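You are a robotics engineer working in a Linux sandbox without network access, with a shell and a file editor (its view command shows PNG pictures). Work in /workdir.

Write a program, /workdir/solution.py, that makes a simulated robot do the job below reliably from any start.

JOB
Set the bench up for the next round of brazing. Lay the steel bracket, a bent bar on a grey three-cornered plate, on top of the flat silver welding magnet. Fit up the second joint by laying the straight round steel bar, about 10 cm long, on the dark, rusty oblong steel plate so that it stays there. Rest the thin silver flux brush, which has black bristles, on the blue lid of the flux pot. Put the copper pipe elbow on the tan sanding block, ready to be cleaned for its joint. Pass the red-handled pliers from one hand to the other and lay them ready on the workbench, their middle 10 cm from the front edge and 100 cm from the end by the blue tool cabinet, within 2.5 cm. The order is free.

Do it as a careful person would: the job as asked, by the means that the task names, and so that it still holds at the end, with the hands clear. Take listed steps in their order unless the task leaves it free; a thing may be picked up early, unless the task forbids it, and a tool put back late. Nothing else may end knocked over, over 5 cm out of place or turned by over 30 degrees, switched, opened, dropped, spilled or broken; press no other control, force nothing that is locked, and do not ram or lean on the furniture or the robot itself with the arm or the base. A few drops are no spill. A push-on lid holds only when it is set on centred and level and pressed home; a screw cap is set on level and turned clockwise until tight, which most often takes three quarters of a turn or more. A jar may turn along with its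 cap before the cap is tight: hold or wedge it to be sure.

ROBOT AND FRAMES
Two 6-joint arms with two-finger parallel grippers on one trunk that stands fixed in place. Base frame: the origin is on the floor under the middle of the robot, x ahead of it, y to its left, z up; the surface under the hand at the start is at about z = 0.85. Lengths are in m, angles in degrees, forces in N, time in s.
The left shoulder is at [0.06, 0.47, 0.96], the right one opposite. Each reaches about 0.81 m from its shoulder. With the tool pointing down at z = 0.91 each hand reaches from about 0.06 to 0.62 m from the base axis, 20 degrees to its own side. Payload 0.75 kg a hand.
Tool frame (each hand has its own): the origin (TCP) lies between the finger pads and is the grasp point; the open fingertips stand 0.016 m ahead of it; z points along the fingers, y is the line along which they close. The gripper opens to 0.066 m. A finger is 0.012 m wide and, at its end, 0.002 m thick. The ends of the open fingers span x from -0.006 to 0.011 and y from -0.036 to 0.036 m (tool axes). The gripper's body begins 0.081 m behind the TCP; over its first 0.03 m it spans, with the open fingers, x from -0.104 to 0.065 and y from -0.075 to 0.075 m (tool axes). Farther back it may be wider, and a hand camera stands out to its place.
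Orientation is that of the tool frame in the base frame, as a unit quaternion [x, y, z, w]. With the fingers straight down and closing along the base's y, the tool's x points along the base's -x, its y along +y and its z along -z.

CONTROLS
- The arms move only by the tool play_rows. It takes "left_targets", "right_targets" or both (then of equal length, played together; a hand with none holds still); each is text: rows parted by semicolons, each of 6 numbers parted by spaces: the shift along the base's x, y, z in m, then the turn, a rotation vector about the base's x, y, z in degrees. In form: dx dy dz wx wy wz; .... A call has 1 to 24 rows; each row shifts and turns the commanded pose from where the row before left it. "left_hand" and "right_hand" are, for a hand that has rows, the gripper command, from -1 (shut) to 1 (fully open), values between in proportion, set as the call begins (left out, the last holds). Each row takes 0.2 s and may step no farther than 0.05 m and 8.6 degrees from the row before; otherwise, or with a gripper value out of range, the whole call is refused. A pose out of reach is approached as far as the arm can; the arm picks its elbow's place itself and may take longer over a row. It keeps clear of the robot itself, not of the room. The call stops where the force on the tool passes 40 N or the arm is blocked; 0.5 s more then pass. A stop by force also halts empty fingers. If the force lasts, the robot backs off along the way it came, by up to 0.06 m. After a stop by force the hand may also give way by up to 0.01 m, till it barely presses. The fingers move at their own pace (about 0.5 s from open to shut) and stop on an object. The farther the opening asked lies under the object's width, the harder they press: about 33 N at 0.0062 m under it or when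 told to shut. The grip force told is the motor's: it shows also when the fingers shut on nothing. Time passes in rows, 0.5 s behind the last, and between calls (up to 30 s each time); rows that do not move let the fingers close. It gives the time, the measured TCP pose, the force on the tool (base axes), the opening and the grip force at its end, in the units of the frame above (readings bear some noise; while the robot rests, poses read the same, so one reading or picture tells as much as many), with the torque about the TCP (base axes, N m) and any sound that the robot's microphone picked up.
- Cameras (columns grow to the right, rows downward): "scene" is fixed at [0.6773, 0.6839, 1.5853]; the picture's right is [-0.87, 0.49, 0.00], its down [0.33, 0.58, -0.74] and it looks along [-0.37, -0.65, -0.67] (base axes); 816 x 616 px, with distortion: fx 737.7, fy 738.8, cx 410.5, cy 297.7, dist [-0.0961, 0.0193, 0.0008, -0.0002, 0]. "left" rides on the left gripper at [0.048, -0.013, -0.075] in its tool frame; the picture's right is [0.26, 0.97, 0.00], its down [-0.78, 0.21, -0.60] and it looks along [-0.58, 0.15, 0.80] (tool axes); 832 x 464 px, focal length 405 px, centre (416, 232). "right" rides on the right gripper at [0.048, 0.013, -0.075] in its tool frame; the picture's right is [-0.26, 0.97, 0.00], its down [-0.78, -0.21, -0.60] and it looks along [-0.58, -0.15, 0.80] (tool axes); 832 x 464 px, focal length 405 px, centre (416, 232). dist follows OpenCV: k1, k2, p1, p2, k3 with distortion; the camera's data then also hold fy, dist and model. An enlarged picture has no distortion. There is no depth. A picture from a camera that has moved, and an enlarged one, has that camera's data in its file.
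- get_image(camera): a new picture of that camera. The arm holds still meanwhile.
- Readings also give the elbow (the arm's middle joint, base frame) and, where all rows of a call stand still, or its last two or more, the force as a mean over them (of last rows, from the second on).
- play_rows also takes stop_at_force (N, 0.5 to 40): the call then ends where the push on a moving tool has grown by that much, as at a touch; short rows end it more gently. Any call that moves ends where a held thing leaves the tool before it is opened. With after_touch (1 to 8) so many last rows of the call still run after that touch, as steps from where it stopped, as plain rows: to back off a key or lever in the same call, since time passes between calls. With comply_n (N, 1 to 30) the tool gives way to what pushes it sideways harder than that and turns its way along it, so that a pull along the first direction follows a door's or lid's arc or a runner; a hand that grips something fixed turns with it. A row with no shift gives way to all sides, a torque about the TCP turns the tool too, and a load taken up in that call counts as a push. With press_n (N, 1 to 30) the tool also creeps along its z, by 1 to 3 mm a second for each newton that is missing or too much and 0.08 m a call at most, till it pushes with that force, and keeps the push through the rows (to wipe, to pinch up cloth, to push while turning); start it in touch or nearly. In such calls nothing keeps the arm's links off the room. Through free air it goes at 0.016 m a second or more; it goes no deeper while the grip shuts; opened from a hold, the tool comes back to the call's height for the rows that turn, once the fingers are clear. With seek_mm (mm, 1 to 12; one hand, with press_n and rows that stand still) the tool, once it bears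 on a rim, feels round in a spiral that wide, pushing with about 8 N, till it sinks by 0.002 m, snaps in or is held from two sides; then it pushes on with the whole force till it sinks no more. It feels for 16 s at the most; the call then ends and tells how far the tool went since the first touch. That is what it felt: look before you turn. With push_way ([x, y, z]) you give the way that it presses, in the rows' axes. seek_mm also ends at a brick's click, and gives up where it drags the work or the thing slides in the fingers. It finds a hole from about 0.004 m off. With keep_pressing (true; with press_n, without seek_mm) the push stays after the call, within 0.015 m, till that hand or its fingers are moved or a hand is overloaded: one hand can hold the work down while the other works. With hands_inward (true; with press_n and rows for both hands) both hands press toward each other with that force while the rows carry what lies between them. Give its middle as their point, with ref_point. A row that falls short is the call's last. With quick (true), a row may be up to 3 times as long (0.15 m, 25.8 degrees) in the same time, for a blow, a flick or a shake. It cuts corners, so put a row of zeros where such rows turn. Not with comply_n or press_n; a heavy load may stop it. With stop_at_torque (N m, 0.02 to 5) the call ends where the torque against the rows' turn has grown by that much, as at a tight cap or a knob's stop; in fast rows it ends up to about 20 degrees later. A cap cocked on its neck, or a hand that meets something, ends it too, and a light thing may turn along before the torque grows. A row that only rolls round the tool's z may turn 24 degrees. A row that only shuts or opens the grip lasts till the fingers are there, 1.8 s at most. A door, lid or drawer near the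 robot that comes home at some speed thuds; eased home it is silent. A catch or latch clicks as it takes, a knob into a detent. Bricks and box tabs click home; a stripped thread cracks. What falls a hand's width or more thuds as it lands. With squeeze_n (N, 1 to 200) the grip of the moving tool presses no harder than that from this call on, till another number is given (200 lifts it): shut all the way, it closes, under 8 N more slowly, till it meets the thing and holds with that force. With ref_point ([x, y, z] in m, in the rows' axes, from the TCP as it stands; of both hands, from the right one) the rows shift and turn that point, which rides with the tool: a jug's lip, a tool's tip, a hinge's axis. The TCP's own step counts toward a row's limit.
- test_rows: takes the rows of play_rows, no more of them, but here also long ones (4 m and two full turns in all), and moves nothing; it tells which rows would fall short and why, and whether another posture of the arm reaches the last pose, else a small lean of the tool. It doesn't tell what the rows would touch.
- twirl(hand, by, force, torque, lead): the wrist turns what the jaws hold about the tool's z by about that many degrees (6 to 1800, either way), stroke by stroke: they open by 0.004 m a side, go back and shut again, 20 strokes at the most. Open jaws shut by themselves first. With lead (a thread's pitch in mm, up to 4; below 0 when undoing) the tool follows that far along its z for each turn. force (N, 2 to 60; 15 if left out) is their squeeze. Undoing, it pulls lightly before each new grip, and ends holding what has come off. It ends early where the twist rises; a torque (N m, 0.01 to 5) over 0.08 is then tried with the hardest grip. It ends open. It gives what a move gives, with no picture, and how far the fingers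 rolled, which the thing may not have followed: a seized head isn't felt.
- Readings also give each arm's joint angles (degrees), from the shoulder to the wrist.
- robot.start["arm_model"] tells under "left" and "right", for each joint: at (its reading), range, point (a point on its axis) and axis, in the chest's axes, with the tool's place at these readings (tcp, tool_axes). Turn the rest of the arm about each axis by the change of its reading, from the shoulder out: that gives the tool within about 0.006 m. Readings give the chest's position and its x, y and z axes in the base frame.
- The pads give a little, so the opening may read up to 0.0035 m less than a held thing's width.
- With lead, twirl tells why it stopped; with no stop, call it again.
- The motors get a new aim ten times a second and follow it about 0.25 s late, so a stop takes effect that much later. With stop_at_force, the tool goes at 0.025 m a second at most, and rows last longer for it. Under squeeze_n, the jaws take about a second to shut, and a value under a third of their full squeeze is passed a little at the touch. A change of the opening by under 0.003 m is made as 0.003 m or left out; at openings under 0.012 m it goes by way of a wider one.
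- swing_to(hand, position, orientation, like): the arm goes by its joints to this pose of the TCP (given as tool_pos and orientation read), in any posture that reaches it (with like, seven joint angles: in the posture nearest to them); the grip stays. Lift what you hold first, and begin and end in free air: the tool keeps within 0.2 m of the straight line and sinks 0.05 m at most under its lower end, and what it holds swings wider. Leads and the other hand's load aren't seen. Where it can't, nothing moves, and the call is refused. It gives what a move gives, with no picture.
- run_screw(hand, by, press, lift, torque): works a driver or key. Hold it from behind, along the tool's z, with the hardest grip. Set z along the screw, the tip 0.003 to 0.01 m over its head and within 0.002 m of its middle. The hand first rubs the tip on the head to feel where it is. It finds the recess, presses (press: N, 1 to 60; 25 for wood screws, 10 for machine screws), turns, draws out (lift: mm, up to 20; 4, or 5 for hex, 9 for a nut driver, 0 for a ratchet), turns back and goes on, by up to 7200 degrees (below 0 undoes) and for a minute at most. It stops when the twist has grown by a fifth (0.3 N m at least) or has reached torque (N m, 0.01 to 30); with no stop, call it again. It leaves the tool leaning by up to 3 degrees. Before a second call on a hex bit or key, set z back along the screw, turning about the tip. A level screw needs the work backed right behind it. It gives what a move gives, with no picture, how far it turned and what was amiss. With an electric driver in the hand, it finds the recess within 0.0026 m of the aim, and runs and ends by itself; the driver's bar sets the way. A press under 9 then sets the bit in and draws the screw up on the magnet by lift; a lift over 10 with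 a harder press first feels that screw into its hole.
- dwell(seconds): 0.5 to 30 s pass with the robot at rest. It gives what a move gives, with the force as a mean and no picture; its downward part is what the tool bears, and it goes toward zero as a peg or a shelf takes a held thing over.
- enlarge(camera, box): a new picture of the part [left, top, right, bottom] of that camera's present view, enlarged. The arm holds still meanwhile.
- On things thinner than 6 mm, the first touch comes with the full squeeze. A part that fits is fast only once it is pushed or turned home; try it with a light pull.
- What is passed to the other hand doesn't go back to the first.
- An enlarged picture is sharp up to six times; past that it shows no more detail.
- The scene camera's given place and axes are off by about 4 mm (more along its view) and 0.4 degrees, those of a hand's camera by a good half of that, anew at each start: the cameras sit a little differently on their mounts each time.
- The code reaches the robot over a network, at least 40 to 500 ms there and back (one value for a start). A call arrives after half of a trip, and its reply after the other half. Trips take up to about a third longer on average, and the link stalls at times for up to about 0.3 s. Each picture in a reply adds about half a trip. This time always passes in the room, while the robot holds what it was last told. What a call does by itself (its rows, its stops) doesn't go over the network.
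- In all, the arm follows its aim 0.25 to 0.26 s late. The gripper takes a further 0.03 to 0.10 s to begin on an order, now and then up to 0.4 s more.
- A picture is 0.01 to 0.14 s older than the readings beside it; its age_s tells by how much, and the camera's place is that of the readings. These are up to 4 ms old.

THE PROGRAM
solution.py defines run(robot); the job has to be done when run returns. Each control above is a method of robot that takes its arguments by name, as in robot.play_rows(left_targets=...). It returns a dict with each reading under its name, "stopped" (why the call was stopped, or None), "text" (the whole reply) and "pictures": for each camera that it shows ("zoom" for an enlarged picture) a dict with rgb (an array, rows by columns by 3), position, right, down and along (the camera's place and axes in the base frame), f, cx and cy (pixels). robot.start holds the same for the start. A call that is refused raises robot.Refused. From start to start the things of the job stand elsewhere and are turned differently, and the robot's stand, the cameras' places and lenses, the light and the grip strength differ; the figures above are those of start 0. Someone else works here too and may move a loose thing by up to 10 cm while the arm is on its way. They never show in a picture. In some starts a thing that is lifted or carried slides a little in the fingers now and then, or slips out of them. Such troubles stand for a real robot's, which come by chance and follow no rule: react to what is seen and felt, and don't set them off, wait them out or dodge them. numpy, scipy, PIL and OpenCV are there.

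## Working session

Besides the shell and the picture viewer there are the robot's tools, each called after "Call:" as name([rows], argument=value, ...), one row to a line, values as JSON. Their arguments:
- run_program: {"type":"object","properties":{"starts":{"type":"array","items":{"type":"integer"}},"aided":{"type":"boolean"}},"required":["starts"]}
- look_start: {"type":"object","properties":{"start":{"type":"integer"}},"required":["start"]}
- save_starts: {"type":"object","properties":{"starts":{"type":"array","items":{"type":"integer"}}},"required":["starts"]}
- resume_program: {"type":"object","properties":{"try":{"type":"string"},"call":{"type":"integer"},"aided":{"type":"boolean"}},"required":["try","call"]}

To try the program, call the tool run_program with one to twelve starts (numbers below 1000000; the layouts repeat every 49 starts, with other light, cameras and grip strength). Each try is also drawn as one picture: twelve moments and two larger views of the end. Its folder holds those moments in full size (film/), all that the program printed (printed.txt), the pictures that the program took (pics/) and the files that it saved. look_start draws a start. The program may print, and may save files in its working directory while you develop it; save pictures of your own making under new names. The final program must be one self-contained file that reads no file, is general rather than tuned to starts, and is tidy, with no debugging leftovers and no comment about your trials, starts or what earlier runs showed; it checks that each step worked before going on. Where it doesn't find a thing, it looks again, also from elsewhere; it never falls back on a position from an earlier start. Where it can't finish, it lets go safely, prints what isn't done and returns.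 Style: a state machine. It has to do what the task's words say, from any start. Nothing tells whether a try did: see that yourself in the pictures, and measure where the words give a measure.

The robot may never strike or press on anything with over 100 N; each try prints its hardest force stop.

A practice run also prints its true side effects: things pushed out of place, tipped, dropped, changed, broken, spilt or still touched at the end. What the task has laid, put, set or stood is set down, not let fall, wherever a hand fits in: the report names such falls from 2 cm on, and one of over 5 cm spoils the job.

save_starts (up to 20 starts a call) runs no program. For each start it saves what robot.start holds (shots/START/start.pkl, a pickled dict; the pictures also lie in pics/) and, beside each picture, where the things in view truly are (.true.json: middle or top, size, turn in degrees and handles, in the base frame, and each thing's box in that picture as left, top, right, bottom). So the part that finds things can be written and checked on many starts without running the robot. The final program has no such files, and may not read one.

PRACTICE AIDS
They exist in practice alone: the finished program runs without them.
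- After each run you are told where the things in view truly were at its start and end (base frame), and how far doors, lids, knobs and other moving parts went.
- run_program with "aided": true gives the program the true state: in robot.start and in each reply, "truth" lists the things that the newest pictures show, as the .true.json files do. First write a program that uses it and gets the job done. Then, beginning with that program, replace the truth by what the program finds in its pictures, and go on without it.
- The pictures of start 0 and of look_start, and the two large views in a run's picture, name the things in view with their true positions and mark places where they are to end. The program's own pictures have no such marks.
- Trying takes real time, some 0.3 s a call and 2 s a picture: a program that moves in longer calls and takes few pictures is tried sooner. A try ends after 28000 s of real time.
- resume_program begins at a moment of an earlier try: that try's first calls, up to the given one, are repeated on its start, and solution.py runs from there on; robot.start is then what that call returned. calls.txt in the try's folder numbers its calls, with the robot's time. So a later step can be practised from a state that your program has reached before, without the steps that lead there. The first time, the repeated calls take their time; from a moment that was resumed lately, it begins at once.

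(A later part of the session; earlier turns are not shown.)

Call:
run_program(starts=[99,100,101,102,103,104,105,106,107,108], aided=true)

```text
start 99: the program ran to its end; ended at 929 s after 543 calls; force stops 0; side effects: bracket is still touched; brazed steel bracket was let fall 4 cm into its place; picture: runs/030_start99/film.png
truly, at the start (base frame, m): brazed steel bracket middle [0.251, -0.123, 0.855], turned 108.0 degrees; welding magnet top top [0.44, -0.087, 0.871], turned -120.0 degrees; round steel bar middle [0.289, 0.323, 0.853], turned -108.0 degrees; rusty steel plate middle [0.422, 0.317, 0.851], turned -136.0 degrees; flux brush middle [0.246, 0.06, 0.854], turned -55.0 degrees; flux pot lid middle [0.38, 0.073, 0.893], turned -90.0 degrees; copper elbow middle [0.529, 0.262, 0.862], turned 80.0 degrees; sanding block middle [0.461, 0.078, 0.865], turned -95.0 degrees; pliers middle [0.396, -0.365, 0.858], turned 0.0 degrees; workbench top top [0.6, -0.1, 0.85], turned -90.0 degrees; welding magnet middle [0.444, -0.09, 0.861], turned -90.0 degrees; flux pot middle [0.38, 0.073, 0.873], turned -90.0 degrees; steel strip middle [0.617, 0.263, 0.915], turned -96.0 degrees; short bar offcut middle [0.595, 0.138, 0.853], turned -28.0 degrees; steel strip middle [0.615, 0.358, 0.915], turned -85.0 degrees; fire brick middle [0.64, 0.313, 0.882], turned -86.0 degrees
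truly, at the end (base frame, m): brazed steel bracket middle [0.173, -0.123, 0.847], turned 117.0 degrees; welding magnet top top [0.44, -0.087, 0.871], turned -120.0 degrees; round steel bar middle [0.422, 0.317, 0.856], turned -107.0 degrees; rusty steel plate middle [0.422, 0.317, 0.851], turned -136.0 degrees; flux brush middle [0.382, 0.074, 0.903], turned -70.0 degrees; flux pot lid middle [0.38, 0.073, 0.893], turned -90.0 degrees; copper elbow middle [0.462, 0.079, 0.892], turned 24.0 degrees; sanding block middle [0.461, 0.077, 0.865], turned -95.0 degrees; pliers middle [0.298, -0.206, 0.858], turned -49.0 degrees; workbench top top [0.6, -0.1, 0.85], turned -90.0 degrees; flux pot middle [0.38, 0.073, 0.873], turned -90.0 degrees; welding magnet middle [0.444, -0.09, 0.861], turned -90.0 degrees
truly, parts that move: gas knob turns from 0 (shut) to 180 (open) degrees: 0 at the start, 0 to 0 on the way, 0 at the end
pick: the right arm stopped: stopped in row 16 (right hand): the held thing left the tool; the commanded pose is now the measured one
pick: the right hand closed to 3 mm, not on the bracket
hand_over: the right arm stopped: stopped in row 3 (right hand): the held thing left the tool; the commanded pose is now the measured one
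approach: the bracket is not where it was
The bench is set up.
goal [ 0.297  -0.2111  0.85  ] calls 543

start 100: the program ran to its end; ended at 466 s after 240 calls; force stops 0; side effects: none; picture: runs/030_start100/film.png
truly, at the start (base frame, m): brazed steel bracket middle [0.294, -0.035, 0.855], turned 96.0 degrees; welding magnet top top [0.44, -0.055, 0.871], turned -120.0 degrees; round steel bar middle [0.247, 0.426, 0.853], turned 180.0 degrees; rusty steel plate middle [0.43, 0.381, 0.851], turned -11.0 degrees; flux brush middle [0.25, 0.125, 0.854], turned -90.0 degrees; flux pot lid middle [0.38, 0.105, 0.893], turned -90.0 degrees; copper elbow middle [0.491, 0.277, 0.862], turned 10.0 degrees; sanding block middle [0.489, 0.122, 0.865], turned 59.0 degrees; pliers middle [0.431, -0.166, 0.858], turned 0.0 degrees; workbench top top [0.6, -0.05, 0.85], turned -90.0 degrees; welding magnet middle [0.444, -0.058, 0.861], turned -90.0 degrees; flux pot middle [0.38, 0.105, 0.873], turned -90.0 degrees; steel strip middle [0.617, 0.295, 0.915], turned -96.0 degrees; short bar offcut middle [0.595, 0.17, 0.853], turned -28.0 degrees; steel strip middle [0.615, 0.39, 0.915], turned -85.0 degrees; fire brick middle [0.64, 0.345, 0.882], turned -86.0 degrees
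truly, at the end (base frame, m): brazed steel bracket middle [0.444, -0.046, 0.876], turned 95.0 degrees; welding magnet top top [0.44, -0.055, 0.871], turned -120.0 degrees; round steel bar middle [0.429, 0.383, 0.856], turned -162.0 degrees; rusty steel plate middle [0.43, 0.381, 0.851], turned -11.0 degrees; flux brush middle [0.382, 0.102, 0.903], turned -86.0 degrees; flux pot lid middle [0.38, 0.105, 0.893], turned -90.0 degrees; copper elbow middle [0.49, 0.12, 0.893], turned 8.0 degrees; sanding block middle [0.489, 0.122, 0.865], turned 59.0 degrees; pliers middle [0.31, -0.152, 0.858], turned 92.0 degrees; workbench top top [0.6, -0.05, 0.85], turned -90.0 degrees; flux pot middle [0.38, 0.105, 0.873], turned -90.0 degrees; welding magnet middle [0.444, -0.058, 0.861], turned -90.0 degrees
The bench is set up.
goal [ 0.306  -0.1489  0.85  ] calls 240

start 101: the program ran to its end; ended at 1580 s after 650 calls; force stops 0; side effects: none; picture: runs/030_start101/film.png
truly, at the start (base frame, m): brazed steel bracket middle [0.277, -0.261, 0.855], turned 164.0 degrees; welding magnet top top [0.44, -0.251, 0.871], turned -120.0 degrees; round steel bar middle [0.282, 0.172, 0.853], turned -11.0 degrees; rusty steel plate middle [0.344, 0.096, 0.851], turned -106.0 degrees; flux brush middle [0.251, -0.09, 0.854], turned 136.0 degrees; flux pot lid middle [0.38, -0.091, 0.893], turned -90.0 degrees; copper elbow middle [0.528, 0.048, 0.862], turned -93.0 degrees; sanding block middle [0.499, -0.055, 0.865], turned -63.0 degrees; pliers middle [0.293, -0.494, 0.858], turned 0.0 degrees; workbench top top [0.6, -0.15, 0.85], turned -90.0 degrees; welding magnet middle [0.444, -0.254, 0.861], turned -90.0 degrees; flux pot middle [0.38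, -0.091, 0.873], turned -90.0 degrees; steel strip middle [0.617, 0.099, 0.915], turned -96.0 degrees; short bar offcut middle [0.595, -0.026, 0.853], turned -28.0 degrees; steel strip middle [0.615, 0.194, 0.915], turned -85.0 degrees; fire brick middle [0.64, 0.149, 0.882], turned -86.0 degrees
truly, at the end (base frame, m): brazed steel bracket middle [0.44, -0.247, 0.876], turned 134.0 degrees; welding magnet top top [0.44, -0.251, 0.871], turned -120.0 degrees; round steel bar middle [0.35, 0.096, 0.856], turned 33.0 degrees; rusty steel plate middle [0.344, 0.096, 0.851], turned -106.0 degrees; flux brush middle [0.378, -0.088, 0.903], turned 137.0 degrees; flux pot lid middle [0.38, -0.091, 0.893], turned -90.0 degrees; copper elbow middle [0.513, -0.054, 0.892], turned -72.0 degrees; sanding block middle [0.5, -0.055, 0.865], turned -63.0 degrees; pliers middle [0.288, -0.566, 0.858], turned 10.0 degrees; workbench top top [0.6, -0.15, 0.85], turned -90.0 degrees; flux pot middle [0.38, -0.091, 0.873], turned -90.0 degrees; welding magnet middle [0.444, -0.254, 0.861], turned -90.0 degrees
truly, parts that move: vice jaw slides from 0 (shut) to 80 (open) mm: 0 at the start, 0 to 0 on the way, 0 at the end; vice screw bar turns from 0 (shut) to 200 (open) degrees: 0 at the start, 0 to 0 on the way, 0 at the end
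pick: the right arm stopped: stopped in row 8 (right hand): the held thing left the tool; the commanded pose is now the measured one
approach: the pliers is not where it was
approach: the pliers is not where it was
approach: the pliers is not where it was
approach: the pliers is not where it was
Not done: pliers
goal [ 0.313  -0.2586  0.85  ] calls 650

start 102: the program ran to its end; ended at 463 s after 256 calls; force stops 0; side effects: none; picture: runs/030_start102/film.png
truly, at the start (base frame, m): brazed steel bracket middle [0.278, -0.228, 0.855], turned 26.0 degrees; welding magnet top top [0.44, -0.208, 0.871], turned -120.0 degrees; round steel bar middle [0.275, 0.127, 0.853], turned -110.0 degrees; rusty steel plate middle [0.419, 0.123, 0.851], turned 96.0 degrees; flux brush middle [0.242, -0.029, 0.854], turned -105.0 degrees; flux pot lid middle [0.38, -0.048, 0.893], turned -90.0 degrees; copper elbow middle [0.387, 0.023, 0.862], turned 91.0 degrees; sanding block middle [0.495, -0.043, 0.865], turned -111.0 degrees; pliers middle [0.458, -0.35, 0.858], turned 0.0 degrees; workbench top top [0.6, -0.1, 0.85], turned -90.0 degrees; flux pot middle [0.38, -0.048, 0.873], turned -90.0 degrees; welding magnet middle [0.444, -0.211, 0.861], turned -90.0 degrees; steel strip middle [0.617, 0.142, 0.915], turned -96.0 degrees; short bar offcut middle [0.595, 0.017, 0.853], turned -28.0 degrees; steel strip middle [0.615, 0.237, 0.915], turned -85.0 degrees; fire brick middle [0.64, 0.192, 0.882], turned -86.0 degrees
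truly, at the end (base frame, m): brazed steel bracket middle [0.445, -0.215, 0.876], turned 15.0 degrees; welding magnet top top [0.44, -0.208, 0.871], turned -120.0 degrees; round steel bar middle [0.423, 0.121, 0.856], turned -114.0 degrees; rusty steel plate middle [0.419, 0.123, 0.851], turned 96.0 degrees; flux brush middle [0.378, -0.053, 0.903], turned -101.0 degrees; flux pot lid middle [0.381, -0.047, 0.893], turned -90.0 degrees; copper elbow middle [0.496, -0.044, 0.892], turned 32.0 degrees; sanding block middle [0.496, -0.044, 0.865], turned -111.0 degrees; pliers middle [0.296, -0.204, 0.858], turned -50.0 degrees; workbench top top [0.6, -0.1, 0.85], turned -90.0 degrees; welding magnet middle [0.444, -0.211, 0.861], turned -90.0 degrees; flux pot middle [0.381, -0.047, 0.873], turned -90.0 degrees
truly, parts that move: gas knob turns from 0 (shut) to 180 (open) degrees: 0 at the start, 0 to 0 on the way, 0 at the end
The bench is set up.
goal [ 0.309  -0.1975  0.85  ] calls 256

start 103: the program ran to its end; ended at 373 s after 245 calls; force stops 0; side effects: none; picture: runs/030_start103/film.png
truly, at the start (base frame, m): brazed steel bracket middle [0.266, -0.101, 0.855], turned -123.0 degrees; welding magnet top top [0.44, -0.088, 0.871], turned -120.0 degrees; round steel bar middle [0.376, 0.179, 0.853], turned -22.0 degrees; rusty steel plate middle [0.432, 0.319, 0.851], turned 86.0 degrees; flux brush middle [0.255, 0.057, 0.854], turned -34.0 degrees; flux pot lid middle [0.38, 0.072, 0.893], turned -90.0 degrees; copper elbow middle [0.522, 0.215, 0.862], turned -52.0 degrees; sanding block middle [0.492, 0.046, 0.865], turned -165.0 degrees; pliers middle [0.455, -0.313, 0.858], turned 0.0 degrees; workbench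 top top [0.6, -0.1, 0.85], turned -90.0 degrees; flux pot middle [0.38, 0.072, 0.873], turned -90.0 degrees; welding magnet middle [0.444, -0.091, 0.861], turned -90.0 degrees; short bar offcut middle [0.595, 0.137, 0.853], turned -28.0 degrees; steel strip middle [0.617, 0.262, 0.915], turned -96.0 degrees; steel strip middle [0.615, 0.357, 0.915], turned -85.0 degrees; fire brick middle [0.64, 0.312, 0.882], turned -86.0 degrees
truly, at the end (base frame, m): brazed steel bracket middle [0.425, -0.087, 0.876], turned -105.0 degrees; welding magnet top top [0.44, -0.088, 0.871], turned -120.0 degrees; round steel bar middle [0.433, 0.321, 0.856], turned -54.0 degrees; rusty steel plate middle [0.432, 0.319, 0.851], turned 86.0 degrees; flux brush middle [0.382, 0.073, 0.903], turned -53.0 degrees; flux pot lid middle [0.38, 0.072, 0.893], turned -90.0 degrees; copper elbow middle [0.499, 0.044, 0.893], turned -45.0 degrees; sanding block middle [0.493, 0.045, 0.865], turned -165.0 degrees; pliers middle [0.301, -0.205, 0.858], turned -79.0 degrees; workbench top top [0.6, -0.1, 0.85], turned -90.0 degrees; flux pot middle [0.38, 0.072, 0.873], turned -90.0 degrees; welding magnet middle [0.444, -0.091, 0.861], turned -90.0 degrees
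truly, parts that move: gas knob turns from 0 (shut) to 180 (open) degrees: 0 at the start, 0 to 0 on the way, 0 at the end
The bench is set up.
goal [ 0.297  -0.2169  0.85  ] calls 245

start 104: the program ran to its end; ended at 649 s after 360 calls; force stops 0; side effects: none; picture: runs/030_start104/film.png
truly, at the start (base frame, m): brazed steel bracket middle [0.347, -0.048, 0.855], turned -37.0 degrees; welding magnet top top [0.62, -0.01, 0.871], turned -120.0 degrees; round steel bar middle [0.375, 0.255, 0.853], turned 164.0 degrees; rusty steel plate middle [0.431, 0.371, 0.851], turned -6.0 degrees; flux brush middle [0.466, 0.18, 0.854], turned -75.0 degrees; flux pot lid middle [0.56, 0.15, 0.893], turned -90.0 degrees; copper elbow middle [0.662, 0.328, 0.862], turned 98.0 degrees; sanding block middle [0.69, 0.15, 0.865], turned 0.0 degrees; pliers middle [0.701, -0.154, 0.858], turned 0.0 degrees; workbench top top [0.65, 0.05, 0.85], turned -90.0 degrees; welding magnet middle [0.624, -0.013, 0.861], turned -90.0 degrees; flux pot middle [0.56, 0.15, 0.873], turned -90.0 degrees
truly, at the end (base frame, m): brazed steel bracket middle [0.606, -0.009, 0.876], turned -125.0 degrees; welding magnet top top [0.62, -0.01, 0.871], turned -120.0 degrees; round steel bar middle [0.423, 0.37, 0.856], turned 144.0 degrees; rusty steel plate middle [0.431, 0.371, 0.851], turned -6.0 degrees; flux brush middle [0.565, 0.148, 0.903], turned -60.0 degrees; flux pot lid middle [0.561, 0.149, 0.893], turned -90.0 degrees; copper elbow middle [0.695, 0.144, 0.893], turned 53.0 degrees; sanding block middle [0.691, 0.149, 0.865], turned 0.0 degrees; pliers middle [0.362, -0.053, 0.858], turned 88.0 degrees; workbench top top [0.65, 0.05, 0.85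], turned -90.0 degrees; vice screw bar middle [0.185, -0.67, 0.896], turned to 0.0 degrees (shut 0.0, open 200.0)
truly, parts that move: vice screw bar turns from 0 (shut) to 200 (open) degrees: 0 at the start, 0 to 0 on the way, 0 at the end; vice jaw slides from 0 (shut) to 80 (open) mm: 0 at the start, 0 to 0 on the way, 0 at the end; gas knob turns from 0 (shut) to 180 (open) degrees: 0 at the start, 0 to 0 on the way, 0 at the end
inspect: the flux brush is not where it was
approach: the flux brush is not where it was
The bench is set up.
goal [ 0.347  -0.0552  0.85  ] calls 360

start 105: the program ran to its end; ended at 452 s after 242 calls; force stops 0; side effects: none; picture: runs/030_start105/film.png
truly, at the start (base frame, m): brazed steel bracket middle [0.307, -0.148, 0.855], turned -81.0 degrees; welding magnet top top [0.44, -0.061, 0.871], turned -120.0 degrees; round steel bar middle [0.353, 0.366, 0.853], turned -137.0 degrees; rusty steel plate middle [0.42, 0.257, 0.851], turned 173.0 degrees; flux brush middle [0.25, 0.119, 0.854], turned -90.0 degrees; flux pot lid middle [0.38, 0.099, 0.893], turned -90.0 degrees; copper elbow middle [0.533, 0.241, 0.862], turned 170.0 degrees; sanding block middle [0.484, 0.078, 0.865], turned -96.0 degrees; pliers middle [0.453, -0.35, 0.858], turned 0.0 degrees; workbench top top [0.6, -0.1, 0.85], turned -90.0 degrees; welding magnet middle [0.444, -0.064, 0.861], turned -90.0 degrees; flux pot middle [0.38, 0.099, 0.873], turned -90.0 degrees; short bar offcut middle [0.595, 0.164, 0.853], turned -28.0 degrees; steel strip middle [0.617, 0.289, 0.915], turned -96.0 degrees; steel strip middle [0.615, 0.384, 0.915], turned -85.0 degrees; fire brick middle [0.64, 0.339, 0.882], turned -86.0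 degrees
truly, at the end (base frame, m): brazed steel bracket middle [0.438, -0.065, 0.876], turned -85.0 degrees; welding magnet top top [0.44, -0.061, 0.871], turned -120.0 degrees; round steel bar middle [0.422, 0.258, 0.856], turned -147.0 degrees; rusty steel plate middle [0.42, 0.257, 0.851], turned 173.0 degrees; flux brush middle [0.384, 0.099, 0.903], turned -86.0 degrees; flux pot lid middle [0.38, 0.099, 0.893], turned -90.0 degrees; copper elbow middle [0.482, 0.077, 0.892], turned 55.0 degrees; sanding block middle [0.494, 0.069, 0.865], turned -95.0 degrees; pliers middle [0.298, -0.209, 0.858], turned -80.0 degrees; workbench top top [0.6, -0.1, 0.85], turned -90.0 degrees; flux pot middle [0.38, 0.099, 0.873], turned -90.0 degrees; welding magnet middle [0.444, -0.064, 0.861], turned -90.0 degrees
truly, parts that move: gas knob turns from 0 (shut) to 180 (open) degrees: 0 at the start, 0 to 0 on the way, 0 at the end
The bench is set up.
goal [ 0.296  -0.2016  0.85  ] calls 242

start 106: the program ran to its end; ended at 431 s after 251 calls; force stops 0; side effects: none; picture: runs/030_start106/film.png
truly, at the start (base frame, m): brazed steel bracket middle [0.257, -0.071, 0.855], turned -71.0 degrees; welding magnet top top [0.539, -0.06, 0.871], turned -120.0 degrees; round steel bar middle [0.269, 0.313, 0.853], turned 82.0 degrees; rusty steel plate middle [0.451, 0.29, 0.851], turned -170.0 degrees; flux brush middle [0.238, 0.097, 0.854], turned 61.0 degrees; flux pot lid middle [0.479, 0.1, 0.893], turned -90.0 degrees; copper elbow middle [0.625, 0.185, 0.862], turned 55.0 degrees; sanding block middle [0.609, 0.1, 0.865], turned 0.0 degrees; pliers middle [0.627, -0.196, 0.858], turned 0.0 degrees; workbench top top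 [0.6, 0.0, 0.85], turned -90.0 degrees; welding magnet middle [0.543, -0.063, 0.861], turned -90.0 degrees; flux pot middle [0.479, 0.1, 0.873], turned -90.0 degrees
truly, at the end (base frame, m): brazed steel bracket middle [0.52, -0.065, 0.876], turned -105.0 degrees; welding magnet top top [0.539, -0.06, 0.871], turned -120.0 degrees; round steel bar middle [0.452, 0.293, 0.856], turned 50.0 degrees; rusty steel plate middle [0.451, 0.29, 0.851], turned -170.0 degrees; flux brush middle [0.475, 0.106, 0.903], turned 89.0 degrees; flux pot lid middle [0.479, 0.099, 0.893], turned -90.0 degrees; copper elbow middle [0.607, 0.095, 0.892], turned 90.0 degrees; sanding block middle [0.611, 0.099, 0.865], turned 0.0 degrees; pliers middle [0.302, -0.103, 0.858], turned 60.0 degrees; workbench top top [0.6, 0.0, 0.85], turned -90.0 degrees; flux pot middle [0.479, 0.099, 0.873], turned -90.0 degrees
truly, parts that move: gas knob turns from 0 (shut) to 180 (open) degrees: 0 at the start, 0 to 0 on the way, 0 at the end
The bench is set up.
goal [ 0.3    -0.0963  0.85  ] calls 251

start 107: the program ran to its end; ended at 444 s after 280 calls; force stops 0; side effects: none; picture: runs/030_start107/film.png
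truly, at the start (base frame, m): brazed steel bracket middle [0.322, -0.197, 0.855], turned -60.0 degrees; welding magnet top top [0.49, -0.19, 0.871], turned -120.0 degrees; round steel bar middle [0.375, 0.195, 0.853], turned 0.0 degrees; rusty steel plate middle [0.406, 0.097, 0.851], turned 108.0 degrees; flux brush middle [0.331, 0.003, 0.854], turned 97.0 degrees; flux pot lid middle [0.43, -0.03, 0.893], turned -90.0 degrees; copper elbow middle [0.535, 0.115, 0.862], turned 43.0 degrees; sanding block middle [0.532, -0.021, 0.865], turned 56.0 degrees; pliers middle [0.489, -0.478, 0.858], turned 0.0 degrees; workbench top top [0.65, -0.1, 0.85], turned -90.0 degrees; flux pot middle [0.43, -0.03, 0.873], turned -90.0 degrees; welding magnet middle [0.494, -0.193, 0.861], turned -90.0 degrees; short bar offcut middle [0.645, 0.035, 0.853], turned -28.0 degrees; steel strip middle [0.667, 0.16, 0.915], turned -96.0 degrees
truly, at the end (base frame, m): brazed steel bracket middle [0.493, -0.192, 0.876], turned -65.0 degrees; welding magnet top top [0.49, -0.19, 0.871], turned -120.0 degrees; round steel bar middle [0.406, 0.093, 0.856], turned -32.0 degrees; rusty steel plate middle [0.406, 0.097, 0.851], turned 108.0 degrees; flux brush middle [0.432, -0.025, 0.903], turned 67.0 degrees; flux pot lid middle [0.431, -0.029, 0.893], turned -90.0 degrees; copper elbow middle [0.531, -0.028, 0.892], turned 46.0 degrees; sanding block middle [0.533, -0.022, 0.865], turned 56.0 degrees; pliers middle [0.346, -0.208, 0.858], turned -63.0 degrees; workbench top top [0.65, -0.1, 0.85], turned -90.0 degrees; welding magnet middle [0.494, -0.193, 0.861], turned -90.0 degrees; flux pot middle [0.431, -0.029, 0.873], turned -90.0 degrees
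truly, parts that move: gas knob turns from 0 (shut) to 180 (open) degrees: 0 at the start, 0 to 0 on the way, 0 at the end; igniter button slides from 0 (shut) to 6 (open) mm: -0 at the start, -0 to -0 on the way, -0 at the end; vice jaw slides from 0 (shut) to 80 (open) mm: 0 at the start, 0 to 0 on the way, 0 at the end
pick: the round bar is not where it was
The bench is set up.
goal [ 0.349  -0.2045  0.85  ] calls 280

start 108: the program ran to its end; ended at 552 s after 293 calls; force stops 0; side effects: none; picture: runs/030_start108/film.png
truly, at the start (base frame, m): brazed steel bracket middle [0.436, -0.109, 0.855], turned 115.0 degrees; welding magnet top top [0.593, -0.06, 0.871], turned -120.0 degrees; round steel bar middle [0.416, 0.424, 0.853], turned 112.0 degrees; rusty steel plate middle [0.452, 0.235, 0.851], turned -70.0 degrees; flux brush middle [0.373, 0.07, 0.854], turned 156.0 degrees; flux pot lid middle [0.533, 0.1, 0.893], turned -90.0 degrees; copper elbow middle [0.574, 0.201, 0.862], turned -8.0 degrees; sanding block middle [0.663, 0.1, 0.865], turned 0.0 degrees; pliers middle [0.647, -0.252, 0.858], turned 0.0 degrees; workbench top top [0.6, 0.0, 0.85], turned -90.0 degrees; flux pot middle [0.533, 0.1, 0.873], turned -90.0 degrees; welding magnet middle [0.597, -0.063, 0.861], turned -90.0 degrees
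truly, at the end (base frame, m): brazed steel bracket middle [0.575, -0.059, 0.876], turned -126.0 degrees; welding magnet top top [0.593, -0.06, 0.871], turned -120.0 degrees; round steel bar middle [0.454, 0.235, 0.856], turned 140.0 degrees; rusty steel plate middle [0.452, 0.235, 0.851], turned -70.0 degrees; flux brush middle [0.532, 0.107, 0.903], turned 144.0 degrees; flux pot lid middle [0.534, 0.099, 0.893], turned -90.0 degrees; copper elbow middle [0.665, 0.099, 0.893], turned -39.0 degrees; sanding block middle [0.663, 0.1, 0.865], turned 0.0 degrees; pliers middle [0.303, -0.101, 0.858], turned 68.0 degrees; workbench top top [0.6, 0.0, 0.85], turned -90.0 degrees
truly, parts that move: gas knob turns from 0 (shut) to 180 (open) degrees: 0 at the start, 0 to 0 on the way, 0 at the end
deliver: the right arm stopped: stopped in row 7 (right hand): the held thing left the tool; the commanded pose is now the measured one
The bench is set up.
goal [ 0.298 -0.085  0.85 ] calls 293
```

```bash
cd /workdir; ls runs | tail -15; wc -l src/*.py; grep -v "reg doubt\|learn\|again\|feel\|== \(choose\|survey\|inspect\|set_down\|deliver\|approach\|pick\)\|  search\|edge" runs/030_start99/log.txt | cut -c1-150 | head -150
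```

```text
029_start93
029_start94
029_start95
029_start96
029_start97
030_start100
030_start101
030_start102
030_start103
030_start104
030_start105
030_start106
030_start107
030_start108
030_start99
     9 src/dev.py
    52 src/exp_grips.py
   633 src/p1_vision.py
   407 src/p2_motion.py
   356 src/p3_plan.py
   510 src/p4_job.py
  1967 total
0| == map_bench t=0 cpu=0
20| front 0.19699999999999998
20| plan bracket 5.6 r g0 t12 l0 o24 > None (434.8 -90.5 21.0 y130)
24|  follow bracket moved 3.2 (247.8 -132.6 0.0 y108)
27|  follow bracket moved 7.6 (244.3 -132.7 0.0 y106)
34|  touch r off 1.2 -0.5 0.2 / 0.1 -0.4 0.3 F [0.5, 3.7, 16.2] calls 7
36|  grip r 0 -> 5.5 32.9
37| !! MISHAP the right arm stopped: stopped in row 16 (right hand): the held thing left the tool; the commanded pose is now the measured one
37| == recover t=96 cpu=68
38|  grip r 0 -> 0.0 26.2
50| plan bracket 5.8 r g0 t12 l0 o24 > None (434.8 -90.5 21.0 y130)
53|  follow bracket moved 2.4 (204.5 -133.0 0.0 y112)
57|  follow bracket moved 5.9 (200.9 -131.1 0.0 y111)
75|  touch r off 0.6 -0.4 -13.7 / -0.1 0.0 0.3 F [-0.2, 0.7, 5.4] calls 18
77|  grip r 0 -> 3.2 32.7
77| !! MISHAP the right hand closed to 3 mm, not on the bracket
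77| == recover t=148 cpu=80
90| == search t=158 cpu=86
159| plan round bar 0.0 l g0 t0 l0 o26 > None (420.2 305.7 3.0 y73)
163|  follow round bar moved 2.8 (287.7 310.6 0.0 y72)
166|  follow round bar moved 0.6 (287.7 311.2 0.0 y72)
172|  touch l off -1.1 -1.9 3.1 / -0.3 -0.3 -0.0 F [1.8, 0.1, 19.4] calls 6
174|  grip l 0 -> 4.9 33.0
180|  follow steel plate moved 1.0 (420.1 305.2 0.0 y44)
186|  touch l off 0.1 -0.5 0.6 / -0.1 -0.2 0.2 F [3.2, 0.4, 15.0] calls 6
194|  follow steel plate moved 1.3 (420.3 305.7 0.0 y43)
194|  follow round bar moved 2.9 (420.4 303.9 3.0 y71)
204| plan copper elbow 1.2 l g0 t12 l0 o44 > None (458.4 68.5 30.0 y25)
207|  follow copper elbow moved 2.2 (526.7 251.2 0.0 y81)
211|  follow copper elbow moved 0.0 (526.8 251.2 0.0 y81)
217|  touch l off 0.3 -0.5 0.9 / 0.1 -0.2 -0.1 F [6.9, -2.5, 14.3] calls 6
219|  grip l 0 -> 23.3 33.3
225|  follow sanding block moved 2.6 (459.5 69.2 0.0 y86)
233|  touch l off 0.7 -1.7 0.6 / -0.7 -0.7 -0.0 F [13.1, -9.6, 14.8] calls 8
241|  follow sanding block moved 2.1 (459.0 68.6 0.0 y85)
241|  follow copper elbow moved 2.1 (459.4 68.5 30.0 y24)
250| == measure_bench t=410 cpu=131
264| goal [ 0.297      -0.21109058  0.85      ] scene err [ 0.5  0.8  0.6  0.5 -0.2 -1. ]
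264| plan pliers 5.6 r g3 t-24 l0 o66 > l g2 t42 l0 o66 (300.1 -208.5 0.0 y-50)
268|  follow pliers moved 0.8 (391.3 -368.9 0.0 y0)
271|  follow pliers moved 0.9 (391.5 -368.5 0.0 y0)
278|  touch r off 0.1 0.6 0.4 / 0.1 0.2 -0.6 F [7.8, 2.7, 16.5] calls 7
280|  grip r 0 -> 47.6 33.2
281| == hand_over t=464 cpu=140
282| !! MISHAP the right arm stopped: stopped in row 3 (right hand): the held thing left the tool; the commanded pose is now the measured one
282| == recover t=466 cpu=141
283|  grip r 0 -> 0.0 25.5
296| plan pliers 5.6 r g3 t-24 l0 o66 > l g2 t42 l0 o66 (300.1 -208.5 0.0 y-50)
299|  follow pliers moved 1.9 (397.6 -365.3 0.0 y-4)
302|  follow pliers moved 1.4 (398.5 -365.3 0.0 y-3)
309|  touch r off -0.4 -1.3 0.3 / -0.1 0.2 0.3 F [5.5, 1.1, 15.5] calls 7
311|  grip r 0 -> 47.6 33.1
312| == hand_over t=505 cpu=152
322|  inhand pliers c0.69 s0.86 -3.5 -0.0 -0.1 / 0.0 -1.7 -0.0
325|  grip l 0 -> 54.2 33.1
342|  touch l off 0.0 -1.4 2.1 / -0.5 -0.5 0.2 F [0.2, 2.6, 8.7] calls 8
351|  follow pliers moved 5.3 (299.5 -212.3 0.0 y-49)
360| plan flux brush 0.1 l g0 t0 l0 o26 > None (378.2 61.3 49.0 y-71)
363|  follow flux brush moved 1.6 (243.2 49.7 0.0 y-55)
366|  follow flux brush moved 0.5 (243.2 50.2 0.0 y-55)
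373|  touch l off 1.2 -0.0 -0.0 / -0.1 0.1 0.1 F [-0.8, 0.1, 14.8] calls 7
375|  grip l 0 -> 5.7 33.1
380|  follow flux pot moved 0.9 (377.6 64.0 0.0 y-1)
386|  touch l off 0.7 -0.8 0.6 / -0.4 0.1 0.3 F [10.8, -12.0, 15.4] calls 6
396|  follow flux pot moved 1.1 (377.6 63.0 0.0 y-1)
396|  follow flux brush moved 1.3 (379.3 62.5 49.0 y-71)
405| == search t=610 cpu=174
460| plan bracket 5.6 r g0 t12 l0 o24 > None (434.8 -90.5 21.0 y130)
463| !! MISHAP the bracket is not where it was
463| == recover t=760 cpu=206
474| == search t=768 cpu=212
542| == finish t=924 cpu=241
```

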